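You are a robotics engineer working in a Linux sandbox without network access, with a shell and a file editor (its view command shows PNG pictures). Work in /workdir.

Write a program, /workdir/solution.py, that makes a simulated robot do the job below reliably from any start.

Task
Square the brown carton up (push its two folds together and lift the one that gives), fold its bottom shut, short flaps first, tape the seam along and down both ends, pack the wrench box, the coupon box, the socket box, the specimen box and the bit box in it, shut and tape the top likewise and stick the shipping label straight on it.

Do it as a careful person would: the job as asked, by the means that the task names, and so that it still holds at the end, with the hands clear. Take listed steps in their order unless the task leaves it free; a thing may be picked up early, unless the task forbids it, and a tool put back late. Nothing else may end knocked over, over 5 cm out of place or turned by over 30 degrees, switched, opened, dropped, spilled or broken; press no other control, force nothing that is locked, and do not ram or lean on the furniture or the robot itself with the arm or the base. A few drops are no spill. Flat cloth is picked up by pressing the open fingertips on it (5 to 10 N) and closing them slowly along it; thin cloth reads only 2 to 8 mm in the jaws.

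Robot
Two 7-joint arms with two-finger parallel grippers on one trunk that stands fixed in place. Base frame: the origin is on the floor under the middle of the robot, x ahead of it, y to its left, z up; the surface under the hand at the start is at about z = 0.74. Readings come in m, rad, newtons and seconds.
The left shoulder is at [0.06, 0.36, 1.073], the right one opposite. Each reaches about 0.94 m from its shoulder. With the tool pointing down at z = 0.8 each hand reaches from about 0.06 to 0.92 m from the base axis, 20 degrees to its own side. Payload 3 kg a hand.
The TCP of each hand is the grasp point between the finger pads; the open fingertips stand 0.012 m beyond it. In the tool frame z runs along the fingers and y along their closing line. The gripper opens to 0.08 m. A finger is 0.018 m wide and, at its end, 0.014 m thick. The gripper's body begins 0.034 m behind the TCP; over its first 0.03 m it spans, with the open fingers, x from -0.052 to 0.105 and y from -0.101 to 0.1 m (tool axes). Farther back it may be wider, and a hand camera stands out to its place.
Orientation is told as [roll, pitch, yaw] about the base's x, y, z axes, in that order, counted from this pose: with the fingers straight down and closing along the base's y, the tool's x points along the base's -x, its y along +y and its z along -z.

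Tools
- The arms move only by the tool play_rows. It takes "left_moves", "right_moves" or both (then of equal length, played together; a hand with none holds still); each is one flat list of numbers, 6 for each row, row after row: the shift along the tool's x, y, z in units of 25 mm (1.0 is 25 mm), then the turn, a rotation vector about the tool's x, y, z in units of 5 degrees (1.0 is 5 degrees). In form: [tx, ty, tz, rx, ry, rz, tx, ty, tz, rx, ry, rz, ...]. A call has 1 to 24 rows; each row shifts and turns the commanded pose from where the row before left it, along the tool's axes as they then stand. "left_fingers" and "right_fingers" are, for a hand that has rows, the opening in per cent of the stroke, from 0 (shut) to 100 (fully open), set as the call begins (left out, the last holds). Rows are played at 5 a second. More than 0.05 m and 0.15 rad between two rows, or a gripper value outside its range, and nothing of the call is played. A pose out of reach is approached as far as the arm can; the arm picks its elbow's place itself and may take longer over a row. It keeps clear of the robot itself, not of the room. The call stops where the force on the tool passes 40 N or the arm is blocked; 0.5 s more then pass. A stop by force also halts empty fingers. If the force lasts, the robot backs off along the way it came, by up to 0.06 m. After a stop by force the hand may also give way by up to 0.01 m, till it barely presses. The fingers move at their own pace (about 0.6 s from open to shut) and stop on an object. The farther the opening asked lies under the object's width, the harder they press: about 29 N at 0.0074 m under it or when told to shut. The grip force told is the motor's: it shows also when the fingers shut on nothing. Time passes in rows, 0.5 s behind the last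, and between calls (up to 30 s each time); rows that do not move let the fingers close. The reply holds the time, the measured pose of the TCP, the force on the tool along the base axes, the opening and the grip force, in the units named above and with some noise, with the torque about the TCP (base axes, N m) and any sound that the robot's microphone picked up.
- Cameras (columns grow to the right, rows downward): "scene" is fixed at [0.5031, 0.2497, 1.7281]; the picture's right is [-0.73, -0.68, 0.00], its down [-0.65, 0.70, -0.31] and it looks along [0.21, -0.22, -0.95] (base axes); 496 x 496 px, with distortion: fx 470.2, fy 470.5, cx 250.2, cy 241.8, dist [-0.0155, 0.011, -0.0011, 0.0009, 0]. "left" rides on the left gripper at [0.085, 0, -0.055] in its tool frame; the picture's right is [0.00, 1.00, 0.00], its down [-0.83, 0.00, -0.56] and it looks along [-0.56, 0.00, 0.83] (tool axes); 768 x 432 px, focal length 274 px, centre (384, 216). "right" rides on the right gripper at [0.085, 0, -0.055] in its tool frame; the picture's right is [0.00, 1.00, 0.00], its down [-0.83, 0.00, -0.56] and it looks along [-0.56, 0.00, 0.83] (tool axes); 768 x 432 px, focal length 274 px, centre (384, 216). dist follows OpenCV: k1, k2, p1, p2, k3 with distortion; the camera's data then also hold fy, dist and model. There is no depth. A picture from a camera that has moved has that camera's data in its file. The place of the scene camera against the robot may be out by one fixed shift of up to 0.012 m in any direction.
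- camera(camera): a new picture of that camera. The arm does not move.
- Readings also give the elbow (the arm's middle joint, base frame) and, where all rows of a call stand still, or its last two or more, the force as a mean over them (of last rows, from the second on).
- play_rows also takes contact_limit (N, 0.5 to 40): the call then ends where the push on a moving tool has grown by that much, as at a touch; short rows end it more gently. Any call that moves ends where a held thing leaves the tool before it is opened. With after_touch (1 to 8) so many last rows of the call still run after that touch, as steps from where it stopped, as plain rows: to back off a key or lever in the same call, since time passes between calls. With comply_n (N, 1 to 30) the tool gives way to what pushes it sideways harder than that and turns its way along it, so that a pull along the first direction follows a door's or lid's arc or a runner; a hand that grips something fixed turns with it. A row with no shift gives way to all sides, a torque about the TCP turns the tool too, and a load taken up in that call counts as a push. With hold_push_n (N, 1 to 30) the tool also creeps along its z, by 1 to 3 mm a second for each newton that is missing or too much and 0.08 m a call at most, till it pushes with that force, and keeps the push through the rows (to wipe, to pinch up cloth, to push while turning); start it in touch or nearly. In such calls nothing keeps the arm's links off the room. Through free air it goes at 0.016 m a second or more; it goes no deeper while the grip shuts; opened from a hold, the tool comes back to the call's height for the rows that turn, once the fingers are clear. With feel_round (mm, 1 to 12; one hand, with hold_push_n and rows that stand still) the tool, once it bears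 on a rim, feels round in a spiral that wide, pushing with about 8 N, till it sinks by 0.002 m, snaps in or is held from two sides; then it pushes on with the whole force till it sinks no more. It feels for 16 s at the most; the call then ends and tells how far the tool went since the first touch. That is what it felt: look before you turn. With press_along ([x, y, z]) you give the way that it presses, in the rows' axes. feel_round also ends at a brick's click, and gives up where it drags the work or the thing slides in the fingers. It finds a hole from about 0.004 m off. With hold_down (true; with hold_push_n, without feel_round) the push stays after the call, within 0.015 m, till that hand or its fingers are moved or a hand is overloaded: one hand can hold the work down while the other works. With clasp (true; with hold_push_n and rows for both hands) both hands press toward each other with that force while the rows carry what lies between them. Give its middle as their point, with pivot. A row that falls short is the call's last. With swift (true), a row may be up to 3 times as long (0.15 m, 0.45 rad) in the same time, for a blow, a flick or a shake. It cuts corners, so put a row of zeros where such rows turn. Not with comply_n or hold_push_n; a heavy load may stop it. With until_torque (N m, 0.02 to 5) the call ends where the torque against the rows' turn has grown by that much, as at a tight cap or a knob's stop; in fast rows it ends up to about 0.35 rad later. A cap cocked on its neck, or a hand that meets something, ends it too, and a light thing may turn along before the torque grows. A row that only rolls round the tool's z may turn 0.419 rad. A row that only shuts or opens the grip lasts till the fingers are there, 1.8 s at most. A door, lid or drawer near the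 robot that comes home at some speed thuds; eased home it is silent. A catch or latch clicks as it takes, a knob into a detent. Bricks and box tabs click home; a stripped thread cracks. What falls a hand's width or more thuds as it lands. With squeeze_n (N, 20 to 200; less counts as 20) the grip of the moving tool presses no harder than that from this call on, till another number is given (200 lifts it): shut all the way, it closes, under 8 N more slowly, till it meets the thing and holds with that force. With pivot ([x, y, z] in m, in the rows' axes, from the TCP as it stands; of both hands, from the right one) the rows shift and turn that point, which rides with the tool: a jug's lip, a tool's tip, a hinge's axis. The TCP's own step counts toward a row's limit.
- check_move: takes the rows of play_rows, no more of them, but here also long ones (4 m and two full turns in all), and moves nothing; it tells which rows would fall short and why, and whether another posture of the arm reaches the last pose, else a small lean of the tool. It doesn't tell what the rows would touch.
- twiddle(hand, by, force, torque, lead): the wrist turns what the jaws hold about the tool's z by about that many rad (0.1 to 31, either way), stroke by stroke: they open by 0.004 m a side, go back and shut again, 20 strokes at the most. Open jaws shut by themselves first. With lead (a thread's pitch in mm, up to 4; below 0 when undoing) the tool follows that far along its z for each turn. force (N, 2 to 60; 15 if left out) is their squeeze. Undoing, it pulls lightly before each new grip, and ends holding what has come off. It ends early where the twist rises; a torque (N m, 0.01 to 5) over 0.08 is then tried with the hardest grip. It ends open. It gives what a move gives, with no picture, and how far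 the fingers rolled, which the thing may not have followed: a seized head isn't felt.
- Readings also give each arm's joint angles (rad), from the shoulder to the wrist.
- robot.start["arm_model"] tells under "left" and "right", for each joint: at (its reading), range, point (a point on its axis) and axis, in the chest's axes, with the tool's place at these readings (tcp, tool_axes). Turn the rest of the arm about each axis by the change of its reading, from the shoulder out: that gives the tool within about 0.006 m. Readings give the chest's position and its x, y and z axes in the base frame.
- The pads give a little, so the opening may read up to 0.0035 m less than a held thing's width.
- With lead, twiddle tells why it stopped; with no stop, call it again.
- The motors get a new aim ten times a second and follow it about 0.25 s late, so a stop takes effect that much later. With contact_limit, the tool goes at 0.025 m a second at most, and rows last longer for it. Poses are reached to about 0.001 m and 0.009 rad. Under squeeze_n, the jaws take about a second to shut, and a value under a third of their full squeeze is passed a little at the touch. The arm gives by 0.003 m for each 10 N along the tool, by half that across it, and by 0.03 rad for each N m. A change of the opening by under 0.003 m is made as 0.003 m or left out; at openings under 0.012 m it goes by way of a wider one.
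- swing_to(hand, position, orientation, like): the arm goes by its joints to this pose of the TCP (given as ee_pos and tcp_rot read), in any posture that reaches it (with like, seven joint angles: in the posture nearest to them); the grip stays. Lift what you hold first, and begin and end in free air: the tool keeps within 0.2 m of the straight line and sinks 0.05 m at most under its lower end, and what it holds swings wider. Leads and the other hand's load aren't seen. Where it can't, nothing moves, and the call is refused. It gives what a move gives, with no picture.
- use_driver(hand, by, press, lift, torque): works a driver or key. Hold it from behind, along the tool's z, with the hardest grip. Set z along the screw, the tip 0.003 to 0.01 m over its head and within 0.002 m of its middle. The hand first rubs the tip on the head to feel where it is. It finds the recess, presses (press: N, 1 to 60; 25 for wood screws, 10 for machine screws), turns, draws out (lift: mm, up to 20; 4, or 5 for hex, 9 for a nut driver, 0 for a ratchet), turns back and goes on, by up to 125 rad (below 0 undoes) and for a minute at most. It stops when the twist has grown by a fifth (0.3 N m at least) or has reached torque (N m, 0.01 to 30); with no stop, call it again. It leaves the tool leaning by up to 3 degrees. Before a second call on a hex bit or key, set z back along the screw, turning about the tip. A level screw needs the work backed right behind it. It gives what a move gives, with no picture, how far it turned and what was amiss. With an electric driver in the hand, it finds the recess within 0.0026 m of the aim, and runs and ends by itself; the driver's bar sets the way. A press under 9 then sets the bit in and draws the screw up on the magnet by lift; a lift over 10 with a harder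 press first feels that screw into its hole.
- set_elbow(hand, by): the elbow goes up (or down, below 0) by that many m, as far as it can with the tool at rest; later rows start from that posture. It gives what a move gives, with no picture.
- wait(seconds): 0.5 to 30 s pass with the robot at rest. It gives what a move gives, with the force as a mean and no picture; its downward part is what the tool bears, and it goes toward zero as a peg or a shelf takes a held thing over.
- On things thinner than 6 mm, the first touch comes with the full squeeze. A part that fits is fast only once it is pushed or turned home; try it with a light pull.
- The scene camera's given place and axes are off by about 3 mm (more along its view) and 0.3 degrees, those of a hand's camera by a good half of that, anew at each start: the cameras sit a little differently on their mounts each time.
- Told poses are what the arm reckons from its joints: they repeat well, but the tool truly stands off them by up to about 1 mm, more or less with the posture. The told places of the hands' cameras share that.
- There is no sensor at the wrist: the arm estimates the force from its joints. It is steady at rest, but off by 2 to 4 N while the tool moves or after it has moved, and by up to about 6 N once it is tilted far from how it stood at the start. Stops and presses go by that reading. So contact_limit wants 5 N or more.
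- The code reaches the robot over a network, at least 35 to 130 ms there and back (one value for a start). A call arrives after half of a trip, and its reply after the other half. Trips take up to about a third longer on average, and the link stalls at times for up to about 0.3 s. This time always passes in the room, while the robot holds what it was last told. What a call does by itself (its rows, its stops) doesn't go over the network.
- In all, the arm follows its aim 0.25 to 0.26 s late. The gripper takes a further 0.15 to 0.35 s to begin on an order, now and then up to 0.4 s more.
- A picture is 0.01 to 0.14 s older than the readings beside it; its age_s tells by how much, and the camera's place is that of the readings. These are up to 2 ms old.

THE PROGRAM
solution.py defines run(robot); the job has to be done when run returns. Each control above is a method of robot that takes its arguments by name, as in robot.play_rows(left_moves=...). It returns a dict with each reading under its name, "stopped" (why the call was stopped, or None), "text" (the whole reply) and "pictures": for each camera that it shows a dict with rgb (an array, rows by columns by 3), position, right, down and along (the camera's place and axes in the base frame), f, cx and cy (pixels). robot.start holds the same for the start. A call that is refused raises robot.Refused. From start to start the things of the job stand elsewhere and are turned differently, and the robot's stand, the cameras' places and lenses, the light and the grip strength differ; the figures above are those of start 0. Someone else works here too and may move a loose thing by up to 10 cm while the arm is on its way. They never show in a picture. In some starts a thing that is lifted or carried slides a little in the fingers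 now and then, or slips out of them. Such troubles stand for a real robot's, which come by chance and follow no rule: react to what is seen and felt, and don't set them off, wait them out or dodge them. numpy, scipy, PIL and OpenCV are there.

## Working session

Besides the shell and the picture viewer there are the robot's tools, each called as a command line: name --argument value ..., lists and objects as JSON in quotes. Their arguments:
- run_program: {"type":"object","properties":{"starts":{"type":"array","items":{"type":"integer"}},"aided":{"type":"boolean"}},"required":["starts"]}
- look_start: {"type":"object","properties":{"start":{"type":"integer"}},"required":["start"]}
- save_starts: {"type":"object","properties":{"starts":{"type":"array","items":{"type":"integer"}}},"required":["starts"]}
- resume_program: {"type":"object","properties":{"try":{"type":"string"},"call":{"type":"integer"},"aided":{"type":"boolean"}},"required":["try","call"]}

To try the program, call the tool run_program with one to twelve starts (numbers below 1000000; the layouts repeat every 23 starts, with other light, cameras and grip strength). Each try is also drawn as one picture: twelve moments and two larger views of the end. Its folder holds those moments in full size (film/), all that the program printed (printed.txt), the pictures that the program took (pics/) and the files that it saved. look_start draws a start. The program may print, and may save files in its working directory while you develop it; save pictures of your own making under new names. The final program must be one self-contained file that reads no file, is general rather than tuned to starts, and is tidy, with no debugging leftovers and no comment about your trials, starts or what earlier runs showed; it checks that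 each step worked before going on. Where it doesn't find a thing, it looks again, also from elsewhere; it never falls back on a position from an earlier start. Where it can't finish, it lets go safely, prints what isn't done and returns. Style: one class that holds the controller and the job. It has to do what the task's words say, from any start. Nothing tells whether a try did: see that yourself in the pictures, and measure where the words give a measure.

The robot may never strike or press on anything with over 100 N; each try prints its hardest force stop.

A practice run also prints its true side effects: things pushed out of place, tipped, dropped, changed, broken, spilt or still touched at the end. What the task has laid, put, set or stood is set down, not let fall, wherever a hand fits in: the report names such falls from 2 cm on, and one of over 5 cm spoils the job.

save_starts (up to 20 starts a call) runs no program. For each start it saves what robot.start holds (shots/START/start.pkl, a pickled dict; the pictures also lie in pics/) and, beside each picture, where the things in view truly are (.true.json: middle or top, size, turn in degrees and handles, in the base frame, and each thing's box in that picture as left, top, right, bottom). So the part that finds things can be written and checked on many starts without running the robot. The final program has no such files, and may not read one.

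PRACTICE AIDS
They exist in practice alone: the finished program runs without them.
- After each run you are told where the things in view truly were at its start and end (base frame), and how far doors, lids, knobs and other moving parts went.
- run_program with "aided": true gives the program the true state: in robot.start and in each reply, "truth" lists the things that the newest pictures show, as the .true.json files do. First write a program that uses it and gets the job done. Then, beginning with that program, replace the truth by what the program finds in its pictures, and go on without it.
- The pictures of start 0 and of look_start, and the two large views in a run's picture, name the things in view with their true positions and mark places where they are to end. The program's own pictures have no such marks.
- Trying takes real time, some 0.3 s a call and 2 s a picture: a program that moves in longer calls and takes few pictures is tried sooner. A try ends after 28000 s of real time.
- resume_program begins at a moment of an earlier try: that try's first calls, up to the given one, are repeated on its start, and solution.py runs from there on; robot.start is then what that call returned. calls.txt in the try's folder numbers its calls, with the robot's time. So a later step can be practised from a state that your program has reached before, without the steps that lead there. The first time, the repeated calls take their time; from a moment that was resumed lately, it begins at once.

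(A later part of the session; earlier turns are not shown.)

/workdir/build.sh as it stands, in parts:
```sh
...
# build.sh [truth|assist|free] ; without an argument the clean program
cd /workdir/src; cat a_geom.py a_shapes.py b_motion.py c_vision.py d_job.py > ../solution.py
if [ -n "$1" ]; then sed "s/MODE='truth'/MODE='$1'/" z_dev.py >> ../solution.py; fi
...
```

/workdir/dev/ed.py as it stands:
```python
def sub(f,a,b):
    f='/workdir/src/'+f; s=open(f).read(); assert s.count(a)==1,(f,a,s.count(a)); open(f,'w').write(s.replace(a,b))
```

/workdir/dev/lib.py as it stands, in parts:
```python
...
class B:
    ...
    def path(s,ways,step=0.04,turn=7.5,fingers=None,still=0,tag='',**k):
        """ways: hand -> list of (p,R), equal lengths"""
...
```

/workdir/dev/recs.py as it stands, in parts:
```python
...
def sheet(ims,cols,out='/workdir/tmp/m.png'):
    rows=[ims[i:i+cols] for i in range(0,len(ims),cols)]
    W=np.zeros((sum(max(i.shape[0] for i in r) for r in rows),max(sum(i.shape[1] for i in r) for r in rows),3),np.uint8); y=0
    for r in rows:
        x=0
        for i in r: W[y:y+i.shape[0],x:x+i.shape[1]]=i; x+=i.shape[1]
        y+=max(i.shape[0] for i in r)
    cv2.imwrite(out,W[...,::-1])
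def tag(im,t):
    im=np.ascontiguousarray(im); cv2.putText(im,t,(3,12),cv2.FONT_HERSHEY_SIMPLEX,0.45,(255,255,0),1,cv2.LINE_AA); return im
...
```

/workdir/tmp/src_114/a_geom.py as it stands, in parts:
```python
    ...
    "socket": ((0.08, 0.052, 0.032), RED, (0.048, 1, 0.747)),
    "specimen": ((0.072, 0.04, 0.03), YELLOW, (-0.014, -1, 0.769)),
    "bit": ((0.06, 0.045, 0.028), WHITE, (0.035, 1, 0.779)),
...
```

View /workdir/tmp/pack_114.png

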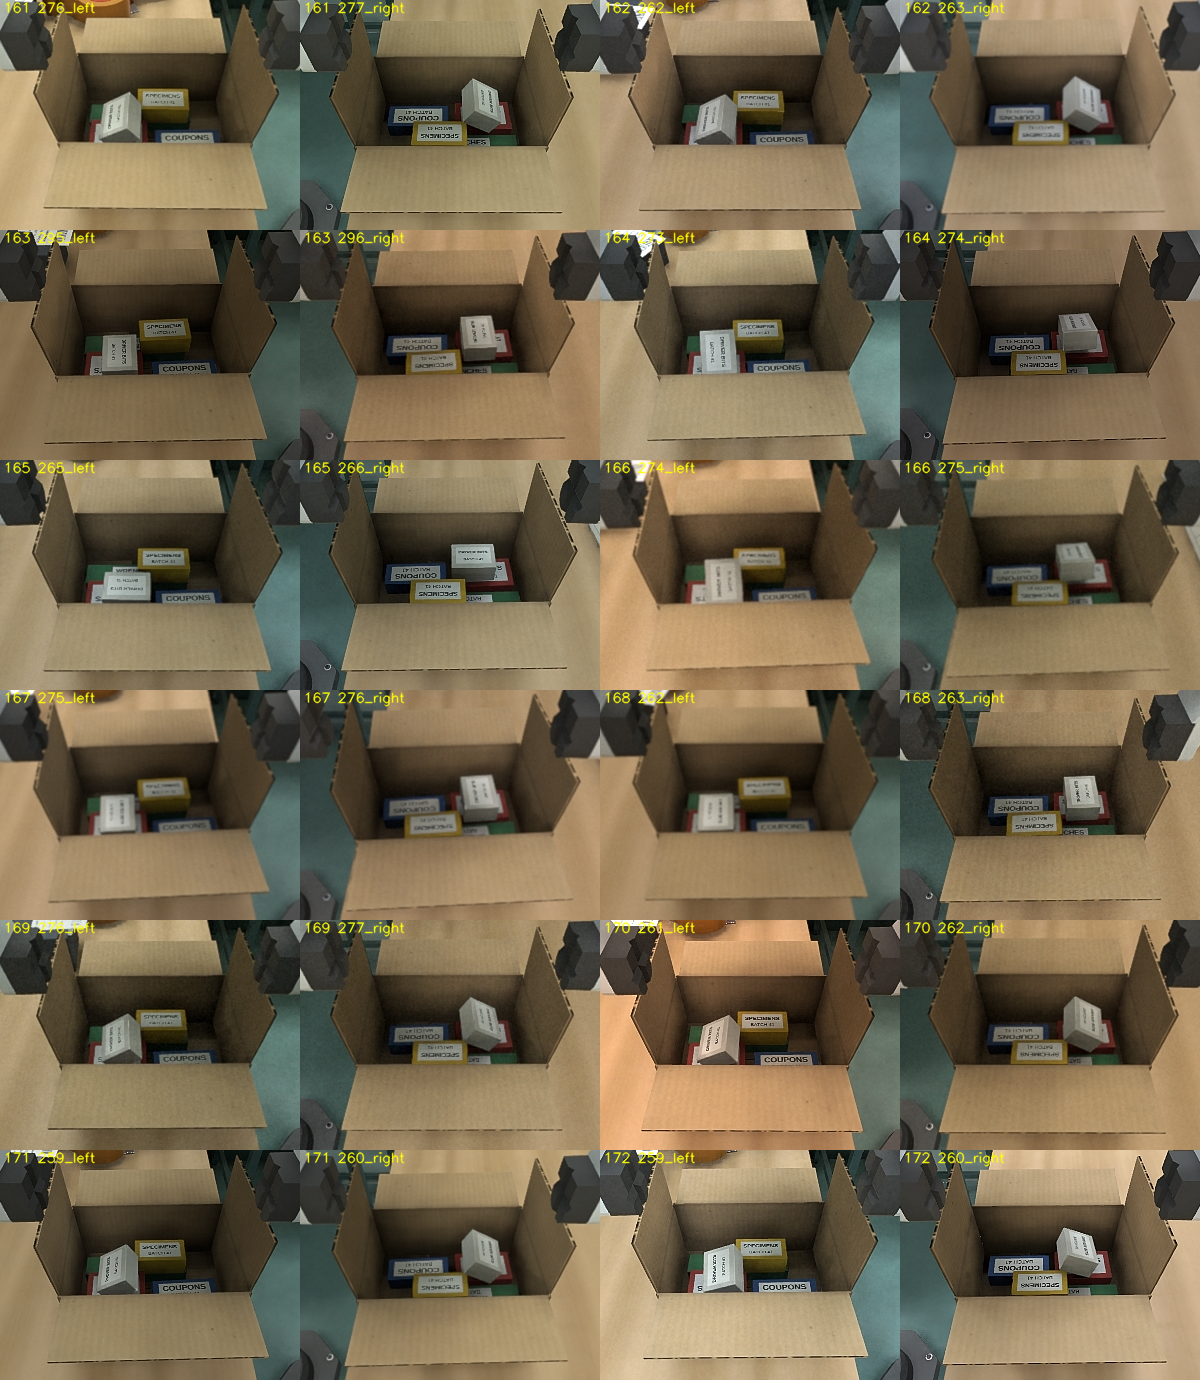

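```bash
cd /workdir && python3 - <<'EOF'
import sys; sys.path.insert(0,'/workdir/dev')
from recs import *
from PIL import Image
import numpy as np
ims=[]
for s,n in ((170,261),(172,259),(164,273)):
    for f in (f'runs/114_start{s}/pics/{n}_left.png',f'runs/114_start{s}/pics/{n+1}_right.png'):
        im=Image.open(f).convert('RGB').rotate(180).crop((304,130,464,240)).resize((640,440),Image.LANCZOS)
        ims.append(tag(np.array(im),f[14:]))
sheet(ims,2)
EOF
cat runs/114_start170/pics/261_left.json; ls runs/114_start170/film runs/114_start170/pics | head -40
```

```text
{"position": [0.6661, 0.1835, 1.0841], "right": [1.0, 0.0042, 0.0026], "down": [0.002, -0.8275, 0.5614], "along": [0.0045, -0.5614, -0.8275], "f": 273.9, "cx": 384.0, "cy": 216.0, "age_s": 0.04}runs/114_start170/film:
00_0s.png
01_32s.png
02_65s.png
03_103s.png
04_138s.png
05_186s.png
06_236s.png
07_295s.png
08_368s.png
09_507s.png
10_630s.png
11_737s.png

runs/114_start170/pics:
000_left.json
000_left.png
000_right.json
000_right.png
000_scene.json
000_scene.png
002_left.json
002_left.png
003_right.json
003_right.png
006_left.json
006_left.png
007_right.json
007_right.png
016_left.json
016_left.png
017_right.json
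017_right.png
038_left.json
038_left.png
039_right.json
039_right.png
054_left.json
054_left.png
055_right.json
```

View /workdir/tmp/m.png

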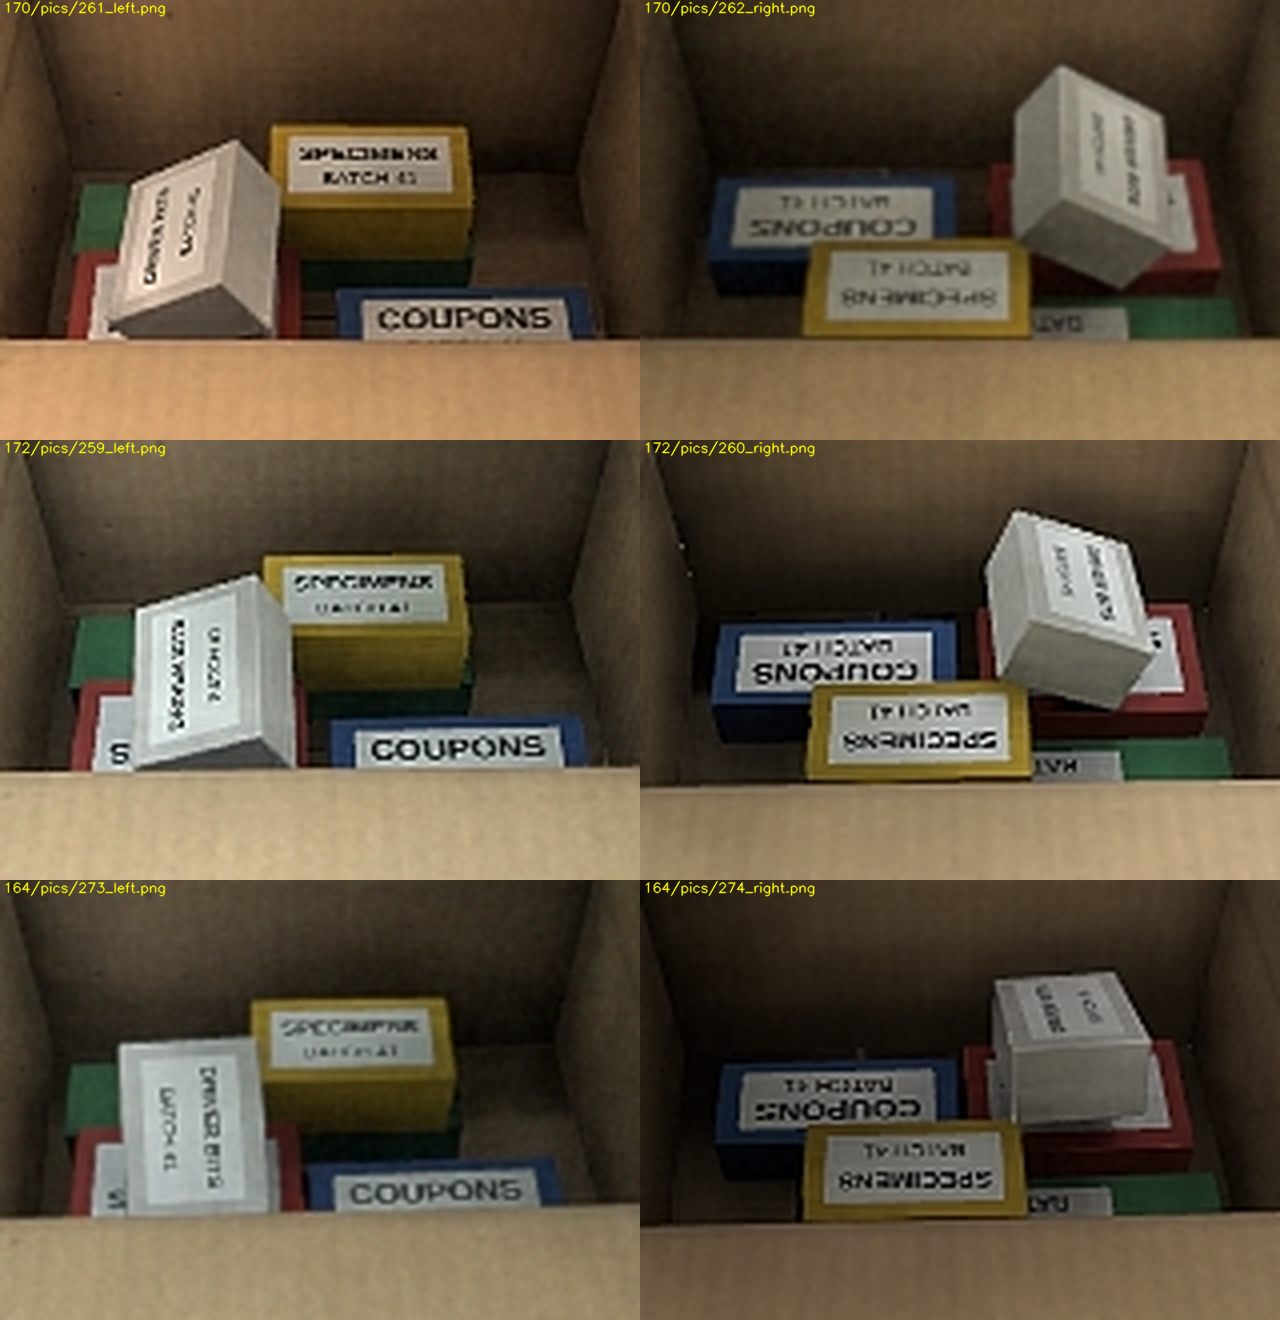

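```bash
cd /workdir && ls runs/114_start169/pics | grep png | tr '\n' ' ' && python3 - <<'EOF'
import sys,glob; sys.path.insert(0,'/workdir/dev')
from recs import *
from PIL import Image
import numpy as np
fs=sorted(glob.glob('runs/114_start169/pics/*_left.png'),key=lambda f:int(f.split('/')[-1].split('_')[0]))
fs=[f for f in fs if 215<=int(f.split('/')[-1].split('_')[0])<=262]
ims=[tag(np.array(Image.open(f).convert('RGB').resize((512,288))),f[14:]) for f in fs]
sheet(ims,3)
EOF
```

```text
000_left.png 000_right.png 000_scene.png 002_left.png 003_right.png 006_left.png 007_right.png 016_left.png 017_right.png 039_left.png 040_right.png 054_left.png 055_right.png 068_left.png 069_right.png 082_left.png 083_right.png 092_left.png 093_right.png 099_left.png 100_right.png 103_right.png 107_right.png 112_right.png 148_right.png 151_left.png 152_right.png 154_left.png 155_right.png 171_left.png 172_right.png 181_left.png 182_right.png 187_left.png 202_left.png 217_left.png 231_left.png 242_left.png 245_left.png 260_left.png 276_left.png 277_right.png 302_left.png 303_right.png 305_right.png 309_right.png 314_right.png 344_right.png 348_left.png 349_right.png 351_left.png 352_right.png 356_right.png 369_right.png 379_right.png 391_left.png 392_right.png 394_left.png 395_right.png 
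```

View /workdir/tmp/m.png

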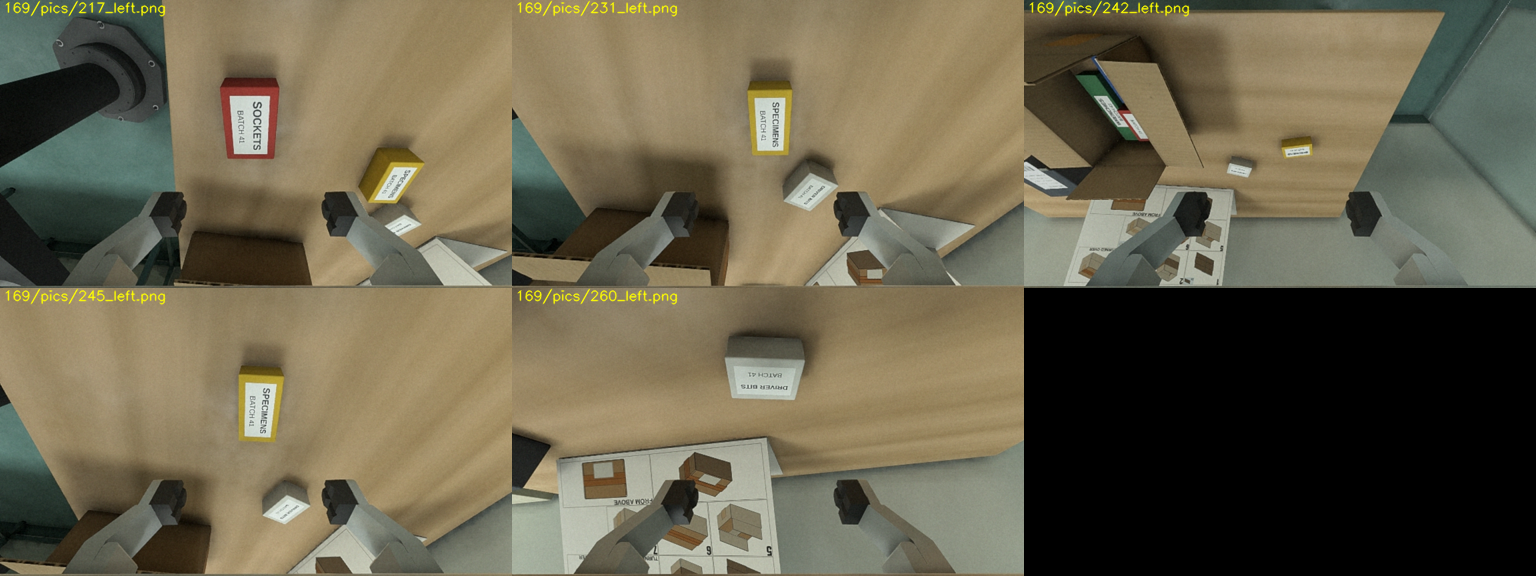

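```bash
cd /workdir && python3 - <<'EOF'
import sys; sys.path.insert(0,'dev')
from ed import sub
sub('a_geom.py','YELLOW, (-0.014, -1, 0.769))','YELLOW, (-0.03, -1, 0.769))')
EOF
./build.sh && diff solution.py tmp/solution_114.py; cp solution.py tmp/solution_115.py
```

```text
164c164
<     "specimen": ((0.072, 0.04, 0.03), YELLOW, (-0.03, -1, 0.769)),
---
>     "specimen": ((0.072, 0.04, 0.03), YELLOW, (-0.014, -1, 0.769)),
```

run_program --starts '[184,185,186,187,188,189,190,191,192,193,194,195]'

```text
start 184: the program ran to its end; ended at 995 s after 424 calls; force stops 0; side effects: none; picture: runs/115_start184/film.png
truly, at the start (base frame, m): brown carton middle [0.681, -0.005, 0.742], turned -91.0 degrees; wrench box middle [0.759, 0.342, 0.751], turned -6.0 degrees; brown carton inside top [0.639, -0.004, 0.818], turned -91.0 degrees; coupon box middle [0.698, 0.168, 0.752], turned -103.0 degrees; socket box middle [0.621, 0.214, 0.756], turned -81.0 degrees; specimen box middle [0.769, 0.22, 0.755], turned -82.0 degrees; bit box middle [0.856, 0.149, 0.754], turned -96.0 degrees; shipping label middle [0.939, -0.351, 0.815], turned -96.0 degrees; magnifying glass middle [0.27, 0.87, 0.809], turned 95.0 degrees; brown carton back bottom flap middle [0.593, -0.154, 0.751], turned to 0.0 degrees (shut 90.0, open 0.0); brown carton back wall middle [0.679, -0.155, 0.751], turned to 178.0 degrees (shut 90.0, open 0.0); brown carton front bottom flap middle [0.595, -0.004, 0.742], turned to 0.0 degrees (shut 90.0, open 0.0); brown carton back top flap middle [0.766, -0.156, 0.751], turned to 0.0 degrees (shut 90.0, open 0.0); brown carton left bottom flap middle [0.599, 0.026, 0.748], turned to 0.0 degrees (shut 90.0, open 0.0);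 brown carton left wall middle [0.682, 0.025, 0.748], turned to 2.0 degrees (shut 90.0, open 0.0); brown carton front top flap middle [0.768, -0.006, 0.742], turned to 0.0 degrees (shut 90.0, open 0.0)
truly, at the end (base frame, m): brown carton middle [0.67, 0.022, 0.79], turned 3.0 degrees; shipping label middle [0.673, -0.014, 0.84], turned -87.0 degrees; brown carton back top flap middle [0.679, -0.093, 0.838], turned to 89.8 degrees (shut 90.0, open 0.0); brown carton front top flap middle [0.672, -0.016, 0.838], turned to 90.0 degrees (shut 90.0, open 0.0); brown carton back wall middle [0.681, -0.131, 0.79], turned to 91.6 degrees (shut 90.0, open 0.0); brown carton left top flap middle [0.607, -0.057, 0.834], turned to 89.7 degrees (shut 90.0, open 0.0); brown carton right top flap middle [0.744, -0.052, 0.834], turned to 89.7 degrees (shut 90.0, open 0.0); brown carton left wall middle [0.569, -0.06, 0.79], turned to 88.4 degrees (shut 90.0, open 0.0); brown carton right wall middle [0.782, -0.049, 0.79], turned to 88.4 degrees (shut 90.0, open 0.0); red tape gun middle [0.742, -0.422, 0.769], turned 25.0 degrees; label feeder middle [1.016, -0.342, 0.777], turned -81.0 degrees
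truly, parts that move: brown carton back bottom flap turns from 90 (shut) to 0 (open) degrees: 0 at the start, -2.2 to 90.4 on the way, 90 at the end; brown carton back wall turns from 90 (shut) to 0 (open) degrees: 178 at the start, 45 to 178 on the way, 91.6 at the end; brown carton front bottom flap turns from 90 (shut) to 0 (open) degrees: 0 at the start, 0 to 90.5 on the way, 90 at the end; brown carton back top flap turns from 90 (shut) to 0 (open) degrees: 0 at the start, -142 to 90 on the way, 89.8 at the end; brown carton left bottom flap turns from 90 (shut) to 0 (open) degrees: 0 at the start, 0 to 154.7 on the way, 89.7 at the end; brown carton left wall turns from 90 (shut) to 0 (open) degrees: 2 at the start, 2 to 96.7 on the way, 88.4 at the end; brown carton front top flap turns from 90 (shut) to 0 (open) degrees: 0 at the start, -143.7 to 90 on the way, 90 at the end; brown carton left top flap turns from 90 (shut) to 0 (open) degrees: 0 at the start, 0 to 114.5 on the way, 89.7 at the end
Trouble in start_strip: the gun's roller does not meet the carton
Trouble in pack_box: the move was stopped: stopped in row 4 (left hand): the force on the tool changed by as much as was asked; the commanded pose now lies on the row's line, as far along as the tool got
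The job is done.

start 185: the program ran to its end; ended at 753 s after 333 calls; force stops 0; side effects: none; picture: runs/115_start185/film.png
truly, at the start (base frame, m): brown carton middle [0.737, -0.024, 0.742], turned -96.0 degrees; wrench box middle [0.685, 0.309, 0.751], turned -6.0 degrees; brown carton inside top [0.695, -0.02, 0.818], turned -96.0 degrees; coupon box middle [0.706, 0.167, 0.752], turned -84.0 degrees; socket box middle [0.604, 0.187, 0.756], turned -60.0 degrees; specimen box middle [0.796, 0.221, 0.755], turned -93.0 degrees; bit box middle [0.884, 0.154, 0.754], turned -110.0 degrees; shipping label middle [0.898, -0.281, 0.815], turned -98.0 degrees; brown carton back bottom flap middle [0.636, -0.164, 0.751], turned to 0.0 degrees (shut 90.0, open 0.0); brown carton back wall middle [0.722, -0.173, 0.751], turned to 178.0 degrees (shut 90.0, open 0.0); brown carton left bottom flap middle [0.658, 0.014, 0.748], turned to 0.0 degrees (shut 90.0, open 0.0); brown carton front bottom flap middle [0.651, -0.015, 0.742], turned to 0.0 degrees (shut 90.0, open 0.0); brown carton left wall middle [0.74, 0.006, 0.748], turned to 2.0 degrees (shut 90.0, open 0.0); brown carton back top flap middle [0.808, -0.182, 0.751], turned to 0.0 degrees (shut 90.0, open 0.0); brown carton left top flap middle [0.822, -0.002, 0.748], turned to 0.0 degrees (shut 90.0, open 0.0)
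truly, at the end (base frame, m): brown carton middle [0.67, 0.014, 0.79], turned 1.0 degrees; shipping label middle [0.671, -0.026, 0.84], turned -89.0 degrees; brown carton back top flap middle [0.675, -0.101, 0.838], turned to 90.1 degrees (shut 90.0, open 0.0); brown carton front top flap middle [0.671, -0.024, 0.838], turned to 90.2 degrees (shut 90.0, open 0.0); brown carton back wall middle [0.676, -0.139, 0.79], turned to 91.4 degrees (shut 90.0, open 0.0); brown carton right top flap middle [0.742, -0.062, 0.834], turned to 89.9 degrees (shut 90.0, open 0.0); brown carton left top flap middle [0.604, -0.063, 0.834], turned to 89.9 degrees (shut 90.0, open 0.0); brown carton left wall middle [0.566, -0.064, 0.79], turned to 88.6 degrees (shut 90.0, open 0.0); brown carton right wall middle [0.78, -0.061, 0.79], turned to 88.6 degrees (shut 90.0, open 0.0); label feeder middle [0.931, -0.285, 0.777], turned -98.0 degrees; red tape gun middle [0.784, -0.485, 0.769], turned 2.0 degrees; leaflet middle [1.072, 0.064, 0.873], turned -99.0 degrees
truly, parts that move: brown carton back bottom flap turns from 90 (shut) to 0 (open) degrees: 0 at the start, -2.2 to 90.4 on the way, 90 at the end; brown carton back wall turns from 90 (shut) to 0 (open) degrees: 178 at the start, 45 to 178 on the way, 91.4 at the end; brown carton left bottom flap turns from 90 (shut) to 0 (open) degrees: 0 at the start, 0 to 153 on the way, 89.7 at the end; brown carton front bottom flap turns from 90 (shut) to 0 (open) degrees: 0 at the start, 0 to 90.4 on the way, 90 at the end; brown carton left wall turns from 90 (shut) to 0 (open) degrees: 2 at the start, 2 to 91.3 on the way, 88.6 at the end; brown carton back top flap turns from 90 (shut) to 0 (open) degrees: 0 at the start, -139.6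 to 90.3 on the way, 90.1 at the end; brown carton left top flap turns from 90 (shut) to 0 (open) degrees: 0 at the start, 0 to 112.7 on the way, 89.9 at the end; brown carton front top flap turns from 90 (shut) to 0 (open) degrees: 0 at the start, -144.3 to 90.3 on the way, 90.2 at the end
The job is done.

start 186: the program ran to its end; ended at 731 s after 334 calls; force stops 0; side effects: none; picture: runs/115_start186/film.png
truly, at the start (base frame, m): brown carton middle [0.676, -0.018, 0.742], turned -89.0 degrees; wrench box middle [0.793, 0.32, 0.751], turned -2.0 degrees; brown carton inside top [0.634, -0.019, 0.818], turned -89.0 degrees; coupon box middle [0.707, 0.199, 0.752], turned -85.0 degrees; socket box middle [0.605, 0.168, 0.756], turned -106.0 degrees; specimen box middle [0.782, 0.198, 0.755], turned -104.0 degrees; bit box middle [0.899, 0.223, 0.754], turned -78.0 degrees; shipping label middle [0.863, -0.309, 0.815], turned -90.0 degrees; brown carton back bottom flap middle [0.594, -0.17, 0.751], turned to 0.0 degrees (shut 90.0, open 0.0); brown carton front bottom flap middle [0.59, -0.02, 0.742], turned to 0.0 degrees (shut 90.0, open 0.0); brown carton back wall middle [0.68, -0.168, 0.751], turned to 178.0 degrees (shut 90.0, open 0.0); brown carton left bottom flap middle [0.593, 0.01, 0.748], turned to 0.0 degrees (shut 90.0, open 0.0); brown carton left wall middle [0.676, 0.012, 0.748], turned to 2.0 degrees (shut 90.0, open 0.0); brown carton back top flap middle [0.766, -0.166, 0.751], turned to 0.0 degrees (shut 90.0, open 0.0); brown carton front top flap middle [0.763, -0.016, 0.742], turned to 0.0 degrees (shut 90.0, open 0.0); brown carton left top flap middle [0.758, 0.014, 0.748], turned to 0.0 degrees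 (shut 90.0, open 0.0)
truly, at the end (base frame, m): brown carton middle [0.665, 0.01, 0.79], turned 3.0 degrees; shipping label middle [0.667, -0.03, 0.84], turned -87.0 degrees; brown carton front top flap middle [0.667, -0.028, 0.838], turned to 90.0 degrees (shut 90.0, open 0.0); brown carton back top flap middle [0.675, -0.105, 0.838], turned to 89.9 degrees (shut 90.0, open 0.0); brown carton back wall middle [0.678, -0.144, 0.79], turned to 91.5 degrees (shut 90.0, open 0.0); brown carton right top flap middle [0.74, -0.064, 0.834], turned to 89.7 degrees (shut 90.0, open 0.0); brown carton left top flap middle [0.603, -0.07, 0.834], turned to 89.7 degrees (shut 90.0, open 0.0); brown carton right wall middle [0.778, -0.061, 0.79], turned to 88.5 degrees (shut 90.0, open 0.0); brown carton left wall middle [0.565, -0.073, 0.79], turned to 88.5 degrees (shut 90.0, open 0.0); label feeder middle [0.896, -0.308, 0.777], turned -90.0 degrees; red tape gun middle [0.772, -0.504, 0.769], turned 6.0 degrees; leaflet middle [1.078, 0.019, 0.873], turned -83.0 degrees
truly, parts that move: brown carton back bottom flap turns from 90 (shut) to 0 (open) degrees: 0 at the start, -2.2 to 90.4 on the way, 90 at the end; brown carton front bottom flap turns from 90 (shut) to 0 (open) degrees: 0 at the start, 0 to 90.4 on the way, 90 at the end; brown carton back wall turns from 90 (shut) to 0 (open) degrees: 178 at the start, 45 to 178 on the way, 91.5 at the end; brown carton left bottom flap turns from 90 (shut) to 0 (open) degrees: 0 at the start, 0 to 151.5 on the way, 89.7 at the end; brown carton left wall turns from 90 (shut) to 0 (open) degrees: 2 at the start, 2 to 95.2 on the way, 88.5 at the end; brown carton back top flap turns from 90 (shut) to 0 (open) degrees: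 0 at the start, -141.3 to 90.1 on the way, 89.9 at the end; brown carton front top flap turns from 90 (shut) to 0 (open) degrees: 0 at the start, -142.3 to 90.1 on the way, 90 at the end; brown carton left top flap turns from 90 (shut) to 0 (open) degrees: 0 at the start, 0 to 114.9 on the way, 89.7 at the end
The job is done.

start 187: the program ran to its end; ended at 750 s after 348 calls; force stops 0; side effects: none; picture: runs/115_start187/film.png
truly, at the start (base frame, m): brown carton middle [0.662, 0.001, 0.742], turned -89.0 degrees; wrench box middle [0.759, 0.273, 0.751], turned 1.0 degrees; brown carton inside top [0.62, 0.0, 0.818], turned -89.0 degrees; coupon box middle [0.714, 0.175, 0.752], turned -77.0 degrees; socket box middle [0.638, 0.181, 0.756], turned -87.0 degrees; specimen box middle [0.794, 0.185, 0.755], turned -90.0 degrees; bit box middle [0.89, 0.154, 0.754], turned -86.0 degrees; shipping label middle [0.882, -0.305, 0.815], turned -117.0 degrees; brown carton back bottom flap middle [0.579, -0.151, 0.751], turned to 0.0 degrees (shut 90.0, open 0.0); brown carton back wall middle [0.665, -0.149, 0.751], turned to 178.0 degrees (shut 90.0, open 0.0); brown carton front bottom flap middle [0.575, -0.001, 0.742], turned to 0.0 degrees (shut 90.0, open 0.0); brown carton left bottom flap middle [0.578, 0.029, 0.748], turned to 0.0 degrees (shut 90.0, open 0.0); brown carton back top flap middle [0.752, -0.147, 0.751], turned to 0.0 degrees (shut 90.0, open 0.0); brown carton left wall middle [0.661, 0.031, 0.748], turned to 2.0 degrees (shut 90.0, open 0.0); brown carton front top flap middle [0.748, 0.003, 0.742], turned to 0.0 degrees (shut 90.0, open 0.0); brown carton left top flap middle [0.743, 0.033, 0.748],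 turned to 0.0 degrees (shut 90.0, open 0.0)
truly, at the end (base frame, m): brown carton middle [0.667, 0.013, 0.79], turned 3.0 degrees; shipping label middle [0.668, -0.025, 0.84], turned -87.0 degrees; brown carton back top flap middle [0.68, -0.101, 0.838], turned to 89.9 degrees (shut 90.0, open 0.0); brown carton front top flap middle [0.669, -0.025, 0.838], turned to 90.0 degrees (shut 90.0, open 0.0); brown carton back wall middle [0.682, -0.14, 0.79], turned to 92.6 degrees (shut 90.0, open 0.0); brown carton left top flap middle [0.606, -0.066, 0.834], turned to 89.7 degrees (shut 90.0, open 0.0); brown carton right top flap middle [0.743, -0.061, 0.834], turned to 89.7 degrees (shut 90.0, open 0.0); brown carton left wall middle [0.568, -0.069, 0.79], turned to 87.4 degrees (shut 90.0, open 0.0); brown carton right wall middle [0.781, -0.057, 0.79], turned to 87.4 degrees (shut 90.0, open 0.0); label feeder middle [0.911, -0.32, 0.777], turned -117.0 degrees; red tape gun middle [0.792, -0.493, 0.769], turned 15.0 degrees
truly, parts that move: brown carton back bottom flap turns from 90 (shut) to 0 (open) degrees: 0 at the start, -2.2 to 90.4 on the way, 90 at the end; brown carton back wall turns from 90 (shut) to 0 (open) degrees: 178 at the start, 45 to 178 on the way, 92.6 at the end; brown carton front bottom flap turns from 90 (shut) to 0 (open) degrees: 0 at the start, 0 to 90.3 on the way, 90 at the end; brown carton left bottom flap turns from 90 (shut) to 0 (open) degrees: 0 at the start, 0 to 152 on the way, 89.7 at the end; brown carton back top flap turns from 90 (shut) to 0 (open) degrees: 0 at the start, -144.1 to 90.1 on the way, 89.9 at the end; brown carton left wall turns from 90 (shut) to 0 (open) degrees: 2 at the start, 2 to 91.3 on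 the way, 87.4 at the end; brown carton front top flap turns from 90 (shut) to 0 (open) degrees: 0 at the start, -141.7 to 90.1 on the way, 90 at the end; brown carton left top flap turns from 90 (shut) to 0 (open) degrees: 0 at the start, 0 to 114.4 on the way, 89.7 at the end
The job is done.

start 188: the program ran to its end; ended at 725 s after 332 calls; force stops 0; side effects: none; picture: runs/115_start188/film.png
truly, at the start (base frame, m): brown carton middle [0.717, -0.027, 0.742], turned -96.0 degrees; wrench box middle [0.71, 0.318, 0.751], turned 29.0 degrees; brown carton inside top [0.675, -0.023, 0.818], turned -96.0 degrees; coupon box middle [0.7, 0.163, 0.752], turned -99.0 degrees; socket box middle [0.597, 0.169, 0.756], turned -92.0 degrees; specimen box middle [0.789, 0.174, 0.755], turned -96.0 degrees; bit box middle [0.867, 0.165, 0.754], turned -54.0 degrees; shipping label middle [0.958, -0.336, 0.815], turned -86.0 degrees; brown carton back bottom flap middle [0.615, -0.167, 0.751], turned to 0.0 degrees (shut 90.0, open 0.0); brown carton back wall middle [0.701, -0.176, 0.751], turned to 178.0 degrees (shut 90.0, open 0.0); brown carton back top flap middle [0.787, -0.185, 0.751], turned to 0.0 degrees (shut 90.0, open 0.0); brown carton front bottom flap middle [0.631, -0.018, 0.742], turned to 0.0 degrees (shut 90.0, open 0.0); brown carton left bottom flap middle [0.638, 0.011, 0.748], turned to 0.0 degrees (shut 90.0, open 0.0); brown carton left wall middle [0.72, 0.003, 0.748], turned to 2.0 degrees (shut 90.0, open 0.0); brown carton front top flap middle [0.803, -0.036, 0.742], turned to 0.0 degrees (shut 90.0, open 0.0); brown carton left top flap middle [0.802, -0.006, 0.748], turned to 0.0 degrees (shut 90.0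, open 0.0)
truly, at the end (base frame, m): brown carton middle [0.672, 0.011, 0.79], turned 1.0 degrees; shipping label middle [0.674, -0.03, 0.84], turned -89.0 degrees; brown carton front top flap middle [0.672, -0.027, 0.838], turned to 90.0 degrees (shut 90.0, open 0.0); brown carton back top flap middle [0.676, -0.105, 0.838], turned to 89.8 degrees (shut 90.0, open 0.0); brown carton back wall middle [0.677, -0.143, 0.79], turned to 91.1 degrees (shut 90.0, open 0.0); brown carton right top flap middle [0.743, -0.066, 0.834], turned to 89.7 degrees (shut 90.0, open 0.0); brown carton left top flap middle [0.606, -0.067, 0.834], turned to 89.7 degrees (shut 90.0, open 0.0); brown carton right wall middle [0.781, -0.064, 0.79], turned to 88.9 degrees (shut 90.0, open 0.0); brown carton left wall middle [0.567, -0.068, 0.79], turned to 88.9 degrees (shut 90.0, open 0.0); leaflet middle [1.03, 0.022, 0.873], turned -86.0 degrees; label feeder middle [0.991, -0.334, 0.777], turned -86.0 degrees; red tape gun middle [0.796, -0.524, 0.769], turned -7.0 degrees
truly, parts that move: brown carton back bottom flap turns from 90 (shut) to 0 (open) degrees: 0 at the start, -2.2 to 90.4 on the way, 90 at the end; brown carton back wall turns from 90 (shut) to 0 (open) degrees: 178 at the start, 45 to 178 on the way, 91.1 at the end; brown carton back top flap turns from 90 (shut) to 0 (open) degrees: 0 at the start, -143.5 to 90.1 on the way, 89.8 at the end; brown carton front bottom flap turns from 90 (shut) to 0 (open) degrees: 0 at the start, 0 to 90.4 on the way, 90 at the end; brown carton left bottom flap turns from 90 (shut) to 0 (open) degrees: 0 at the start, 0 to 151.3 on the way, 89.7 at the end; brown carton left wall turns from 90 (shut) to 0 (open) degrees: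 2 at the start, 2 to 91.2 on the way, 88.9 at the end; brown carton front top flap turns from 90 (shut) to 0 (open) degrees: 0 at the start, -141.5 to 90 on the way, 90 at the end; brown carton left top flap turns from 90 (shut) to 0 (open) degrees: 0 at the start, 0 to 112.8 on the way, 89.7 at the end
The job is done.

start 189: the program ran to its end; ended at 1635 s after 597 calls; force stops 0; side effects: none; picture: runs/115_start189/film.png
truly, at the start (base frame, m): brown carton middle [0.705, -0.013, 0.742], turned -102.0 degrees; wrench box middle [0.825, 0.312, 0.751], turned -19.0 degrees; brown carton inside top [0.664, -0.004, 0.818], turned -102.0 degrees; coupon box middle [0.706, 0.184, 0.752], turned -81.0 degrees; socket box middle [0.621, 0.253, 0.756], turned -85.0 degrees; specimen box middle [0.772, 0.208, 0.755], turned -93.0 degrees; bit box middle [0.861, 0.204, 0.754], turned -105.0 degrees; shipping label middle [0.908, -0.29, 0.815], turned -90.0 degrees; brown carton back bottom flap middle [0.59, -0.142, 0.751], turned to 0.0 degrees (shut 90.0, open 0.0); brown carton right bottom flap middle [0.588, -0.173, 0.744], turned to -0.0 degrees (shut 90.0, open 0.0); brown carton back wall middle [0.675, -0.16, 0.751], turned to 178.0 degrees (shut 90.0, open 0.0); brown carton left bottom flap middle [0.63, 0.033, 0.748], turned to 0.0 degrees (shut 90.0, open 0.0); brown carton front bottom flap middle [0.621, 0.005, 0.742], turned to 0.0 degrees (shut 90.0, open 0.0); brown carton back top flap middle [0.76, -0.177, 0.751], turned to 0.0 degrees (shut 90.0, open 0.0); brown carton left wall middle [0.711, 0.017, 0.748], turned to 2.0 degrees (shut 90.0, open 0.0)
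truly, at the end (base frame, m): brown carton middle [0.667, 0.012, 0.79], turned 2.0 degrees; shipping label middle [0.664, -0.027, 0.84], turned -88.0 degrees; brown carton back top flap middle [0.675, -0.104, 0.838], turned to 90.1 degrees (shut 90.0, open 0.0); brown carton front top flap middle [0.668, -0.027, 0.838], turned to 90.2 degrees (shut 90.0, open 0.0); brown carton back wall middle [0.677, -0.142, 0.79], turned to 91.7 degrees (shut 90.0, open 0.0); brown carton left top flap middle [0.603, -0.067, 0.834], turned to 89.9 degrees (shut 90.0, open 0.0); brown carton right top flap middle [0.741, -0.064, 0.834], turned to 89.9 degrees (shut 90.0, open 0.0); brown carton left wall middle [0.565, -0.069, 0.79], turned to 88.3 degrees (shut 90.0, open 0.0); brown carton right wall middle [0.779, -0.061, 0.79], turned to 88.3 degrees (shut 90.0, open 0.0); label feeder middle [0.941, -0.29, 0.777], turned -90.0 degrees; leaflet middle [1.023, 0.064, 0.873], turned -89.0 degrees; red tape gun middle [0.762, -0.524, 0.769], turned 15.0 degrees
truly, parts that move: brown carton back bottom flap turns from 90 (shut) to 0 (open) degrees: 0 at the start, -2.2 to 90.4 on the way, 90 at the end; brown carton right bottom flap turns from 90 (shut) to 0 (open) degrees: -0 at the start, -0 to 152.7 on the way, 89.7 at the end; brown carton back wall turns from 90 (shut) to 0 (open) degrees: 178 at the start, 45 to 178 on the way, 91.7 at the end; brown carton left bottom flap turns from 90 (shut) to 0 (open) degrees: 0 at the start, 0 to 150.7 on the way, 89.7 at the end; brown carton front bottom flap turns from 90 (shut) to 0 (open) degrees: 0 at the start, 0 to 90.3 on the way, 90 at the end; brown carton back top flap turns from 90 (shut) to 0 (open) degrees: 0 at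 the start, -141.5 to 90.3 on the way, 90.1 at the end; brown carton left wall turns from 90 (shut) to 0 (open) degrees: 2 at the start, 2 to 91.2 on the way, 88.3 at the end; brown carton front top flap turns from 90 (shut) to 0 (open) degrees: 0 at the start, -143.5 to 90.3 on the way, 90.2 at the end
Trouble in start_strip: the gun has slid in the fingers
Trouble in start_strip: the move was stopped: stopped in row 16 (right hand): the held thing left the tool; the commanded pose is now the measured one
Trouble in start_strip: the move was stopped: stopped in row 19 (right hand): the held thing left the tool; the commanded pose is now the measured one
Trouble in recover_gun: the move was stopped: stopped in row 5 (right hand): the force on the tool changed by as much as was asked; the commanded pose now lies on the row's line, as far along as the tool got
Trouble in recover_gun: the move was stopped: stopped in row 5 (right hand): the force on the tool changed by as much as was asked; the commanded pose now lies on the row's line, as far along as the tool got
Trouble in recover_gun: the fingers missed the tape gun
The job is done.

start 190: the program ran to its end; ended at 806 s after 370 calls; force stops 0; side effects: none; picture: runs/115_start190/film.png
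truly, at the start (base frame, m): brown carton middle [0.72, -0.015, 0.742], turned -112.0 degrees; wrench box middle [0.793, 0.303, 0.751], turned 28.0 degrees; brown carton inside top [0.681, 0.001, 0.818], turned -112.0 degrees; coupon box middle [0.709, 0.163, 0.752], turned -81.0 degrees; socket box middle [0.633, 0.235, 0.756], turned -97.0 degrees; specimen box middle [0.781, 0.18, 0.755], turned -72.0 degrees; bit box middle [0.885, 0.118, 0.754], turned -72.0 degrees; shipping label middle [0.939, -0.333, 0.815], turned -94.0 degrees; brown carton back bottom flap middle [0.583, -0.122, 0.751], turned to 0.0 degrees (shut 90.0, open 0.0); brown carton right bottom flap middle [0.575, -0.151, 0.744], turned to -0.0 degrees (shut 90.0, open 0.0); brown carton back wall middle [0.663, -0.154, 0.751], turned to 178.0 degrees (shut 90.0, open 0.0); brown carton right wall middle [0.652, -0.182, 0.744], turned to 2.0 degrees (shut 90.0, open 0.0); brown carton back top flap middle [0.743, -0.186, 0.751], turned to 0.0 degrees (shut 90.0, open 0.0); brown carton right top flap middle [0.728, -0.213, 0.744], turned to -0.0 degrees (shut 90.0, open 0.0); brown carton front bottom flap middle [0.64, 0.017, 0.742], turned to 0.0 degrees (shut 90.0, open 0.0); brown carton left bottom flap middle [0.654, 0.044, 0.748], turned to 0.0 degrees (shut 90.0, open 0.0)
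truly, at the end (base frame, m): brown carton middle [0.67, 0.007, 0.79], turned -1.0 degrees; shipping label middle [0.662, -0.035, 0.84], turned -91.0 degrees; brown carton front top flap middle [0.67, -0.032, 0.838], turned to 90.2 degrees (shut 90.0, open 0.0); brown carton back top flap middle [0.671, -0.109, 0.838], turned to 90.0 degrees (shut 90.0, open 0.0); brown carton back wall middle [0.67, -0.147, 0.79], turned to 90.9 degrees (shut 90.0, open 0.0); brown carton left top flap middle [0.602, -0.069, 0.834], turned to 89.9 degrees (shut 90.0, open 0.0); brown carton right top flap middle [0.739, -0.072, 0.834], turned to 89.9 degrees (shut 90.0, open 0.0); brown carton left wall middle [0.563, -0.069, 0.79], turned to 89.1 degrees (shut 90.0, open 0.0); brown carton right wall middle [0.777, -0.072, 0.79], turned to 89.1 degrees (shut 90.0, open 0.0); red tape gun middle [0.762, -0.503, 0.769], turned 16.0 degrees; label feeder middle [0.972, -0.335, 0.777], turned -94.0 degrees; leaflet middle [1.051, 0.007, 0.873], turned -87.0 degrees
truly, parts that move: brown carton back bottom flap turns from 90 (shut) to 0 (open) degrees: 0 at the start, -2.2 to 90.4 on the way, 90 at the end; brown carton right bottom flap turns from 90 (shut) to 0 (open) degrees: -0 at the start, -0 to 152.7 on the way, 89.7 at the end; brown carton back wall turns from 90 (shut) to 0 (open) degrees: 178 at the start, 45 to 178 on the way, 90.9 at the end; brown carton right wall turns from 90 (shut) to 0 (open) degrees: 2 at the start, 2 to 135 on the way, 89.1 at the end; brown carton back top flap turns from 90 (shut) to 0 (open) degrees: 0 at the start, -141.4 to 90.3 on the way, 90 at the end; brown carton right top flap turns from 90 (shut) to 0 (open) degrees: -0 at the start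, -0 to 90 on the way, 89.9 at the end; brown carton front bottom flap turns from 90 (shut) to 0 (open) degrees: 0 at the start, 0 to 90.5 on the way, 90 at the end; brown carton left bottom flap turns from 90 (shut) to 0 (open) degrees: 0 at the start, 0 to 154.3 on the way, 89.7 at the end
Trouble in start_strip: the gun has slid in the fingers
The job is done.

start 191: the program ran to its end; ended at 801 s after 356 calls; force stops 0; side effects: none; picture: runs/115_start191/film.png
truly, at the start (base frame, m): brown carton middle [0.69, -0.053, 0.742], turned -65.0 degrees; wrench box middle [0.796, 0.321, 0.751], turned -22.0 degrees; brown carton inside top [0.652, -0.071, 0.818], turned -65.0 degrees; coupon box middle [0.721, 0.204, 0.752], turned -77.0 degrees; socket box middle [0.613, 0.258, 0.756], turned -108.0 degrees; specimen box middle [0.795, 0.171, 0.755], turned -85.0 degrees; bit box middle [0.901, 0.129, 0.754], turned -84.0 degrees; shipping label middle [0.872, -0.319, 0.815], turned -102.0 degrees; brown carton back bottom flap middle [0.677, -0.226, 0.751], turned to 0.0 degrees (shut 90.0, open 0.0); brown carton front bottom flap middle [0.612, -0.09, 0.742], turned to 0.0 degrees (shut 90.0, open 0.0); brown carton left bottom flap middle [0.603, -0.061, 0.748], turned to 0.0 degrees (shut 90.0, open 0.0); brown carton left top flap middle [0.752, 0.009, 0.748], turned to 0.0 degrees (shut 90.0, open 0.0); brown carton back wall middle [0.755, -0.189, 0.751], turned to 178.0 degrees (shut 90.0, open 0.0); brown carton left wall middle [0.677, -0.026, 0.748], turned to 2.0 degrees (shut 90.0, open 0.0); brown carton front top flap middle [0.768, -0.016, 0.742], turned to 0.0 degrees (shut 90.0, open 0.0); brown carton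 back top flap middle [0.833, -0.151, 0.751], turned to 0.0 degrees (shut 90.0, open 0.0)
truly, at the end (base frame, m): brown carton middle [0.664, 0.02, 0.79], turned 4.0 degrees; shipping label middle [0.665, -0.014, 0.84], turned -86.0 degrees; brown carton back top flap middle [0.677, -0.095, 0.838], turned to 89.8 degrees (shut 90.0, open 0.0); brown carton front top flap middle [0.666, -0.019, 0.838], turned to 90.0 degrees (shut 90.0, open 0.0); brown carton back wall middle [0.68, -0.133, 0.79], turned to 92.3 degrees (shut 90.0, open 0.0); brown carton left top flap middle [0.603, -0.06, 0.834], turned to 89.7 degrees (shut 90.0, open 0.0); brown carton right top flap middle [0.74, -0.054, 0.834], turned to 89.7 degrees (shut 90.0, open 0.0); brown carton left wall middle [0.565, -0.064, 0.79], turned to 87.7 degrees (shut 90.0, open 0.0); brown carton right wall middle [0.778, -0.05, 0.79], turned to 87.7 degrees (shut 90.0, open 0.0); label feeder middle [0.904, -0.326, 0.777], turned -102.0 degrees; red tape gun middle [0.84, -0.51, 0.769], turned 10.0 degrees; leaflet middle [1.076, 0.034, 0.873], turned -96.0 degrees
truly, parts that move: brown carton back bottom flap turns from 90 (shut) to 0 (open) degrees: 0 at the start, -2.2 to 90.3 on the way, 90 at the end; brown carton front bottom flap turns from 90 (shut) to 0 (open) degrees: 0 at the start, 0 to 90.4 on the way, 90 at the end; brown carton left bottom flap turns from 90 (shut) to 0 (open) degrees: 0 at the start, 0 to 151.3 on the way, 89.7 at the end; brown carton left top flap turns from 90 (shut) to 0 (open) degrees: 0 at the start, 0 to 114.3 on the way, 89.7 at the end; brown carton back wall turns from 90 (shut) to 0 (open) degrees: 178 at the start, 45 to 178 on the way, 92.3 at the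 end; brown carton left wall turns from 90 (shut) to 0 (open) degrees: 2 at the start, 2 to 93.7 on the way, 87.7 at the end; brown carton front top flap turns from 90 (shut) to 0 (open) degrees: 0 at the start, -141.9 to 90 on the way, 90 at the end; brown carton back top flap turns from 90 (shut) to 0 (open) degrees: 0 at the start, -143.6 to 90 on the way, 89.8 at the end
Trouble in pack_box: the fingers missed the bit box
The job is done.

start 192: the program ran to its end; ended at 737 s after 338 calls; force stops 0; side effects: none; picture: runs/115_start192/film.png
truly, at the start (base frame, m): brown carton middle [0.752, -0.014, 0.742], turned -92.0 degrees; wrench box middle [0.783, 0.326, 0.751], turned 4.0 degrees; brown carton inside top [0.71, -0.013, 0.818], turned -92.0 degrees; coupon box middle [0.72, 0.206, 0.752], turned -85.0 degrees; socket box middle [0.625, 0.268, 0.756], turned -79.0 degrees; specimen box middle [0.816, 0.222, 0.755], turned -81.0 degrees; bit box middle [0.883, 0.13, 0.754], turned -111.0 degrees; shipping label middle [0.843, -0.338, 0.815], turned -85.0 degrees; magnifying glass middle [0.27, 0.87, 0.809], turned 95.0 degrees; brown carton back bottom flap middle [0.66, -0.161, 0.751], turned to 0.0 degrees (shut 90.0, open 0.0); brown carton front bottom flap middle [0.666, -0.011, 0.742], turned to 0.0 degrees (shut 90.0, open 0.0); brown carton left bottom flap middle [0.671, 0.019, 0.748], turned to 0.0 degrees (shut 90.0, open 0.0); brown carton back wall middle [0.746, -0.164, 0.751], turned to 178.0 degrees (shut 90.0, open 0.0); brown carton left wall middle [0.753, 0.016, 0.748], turned to 2.0 degrees (shut 90.0, open 0.0); brown carton back top flap middle [0.833, -0.167, 0.751], turned to 0.0 degrees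 (shut 90.0, open 0.0)
truly, at the end (base frame, m): brown carton middle [0.668, 0.012, 0.79], turned 3.0 degrees; shipping label middle [0.665, -0.022, 0.84], turned -87.0 degrees; brown carton back top flap middle [0.679, -0.103, 0.838], turned to 89.9 degrees (shut 90.0, open 0.0); brown carton front top flap middle [0.67, -0.026, 0.838], turned to 90.2 degrees (shut 90.0, open 0.0); brown carton back wall middle [0.681, -0.141, 0.79], turned to 92.3 degrees (shut 90.0, open 0.0); brown carton left top flap middle [0.606, -0.066, 0.834], turned to 89.8 degrees (shut 90.0, open 0.0); brown carton right top flap middle [0.743, -0.062, 0.834], turned to 89.8 degrees (shut 90.0, open 0.0); brown carton left wall middle [0.568, -0.07, 0.79], turned to 87.7 degrees (shut 90.0, open 0.0); brown carton right wall middle [0.781, -0.059, 0.79], turned to 87.7 degrees (shut 90.0, open 0.0); label feeder middle [0.876, -0.335, 0.777], turned -85.0 degrees; red tape gun middle [0.755, -0.515, 0.769], turned 4.0 degrees
truly, parts that move: brown carton back bottom flap turns from 90 (shut) to 0 (open) degrees: 0 at the start, -2.2 to 90.4 on the way, 90 at the end; brown carton front bottom flap turns from 90 (shut) to 0 (open) degrees: 0 at the start, 0 to 90.4 on the way, 90 at the end; brown carton left bottom flap turns from 90 (shut) to 0 (open) degrees: 0 at the start, 0 to 152.2 on the way, 89.7 at the end; brown carton back wall turns from 90 (shut) to 0 (open) degrees: 178 at the start, 45 to 178 on the way, 92.3 at the end; brown carton left wall turns from 90 (shut) to 0 (open) degrees: 2 at the start, 2 to 91.3 on the way, 87.7 at the end; brown carton back top flap turns from 90 (shut) to 0 (open) degrees: 0 at the start, -143 to 90.1 on the way, 89.9 at the end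; brown carton left top flap turns from 90 (shut) to 0 (open) degrees: 0 at the start, 0 to 112.9 on the way, 89.8 at the end; brown carton front top flap turns from 90 (shut) to 0 (open) degrees: 0 at the start, -141.3 to 90.3 on the way, 90.2 at the end
The job is done.

start 193: the program ran to its end; ended at 824 s after 370 calls; force stops 0; side effects: none; picture: runs/115_start193/film.png
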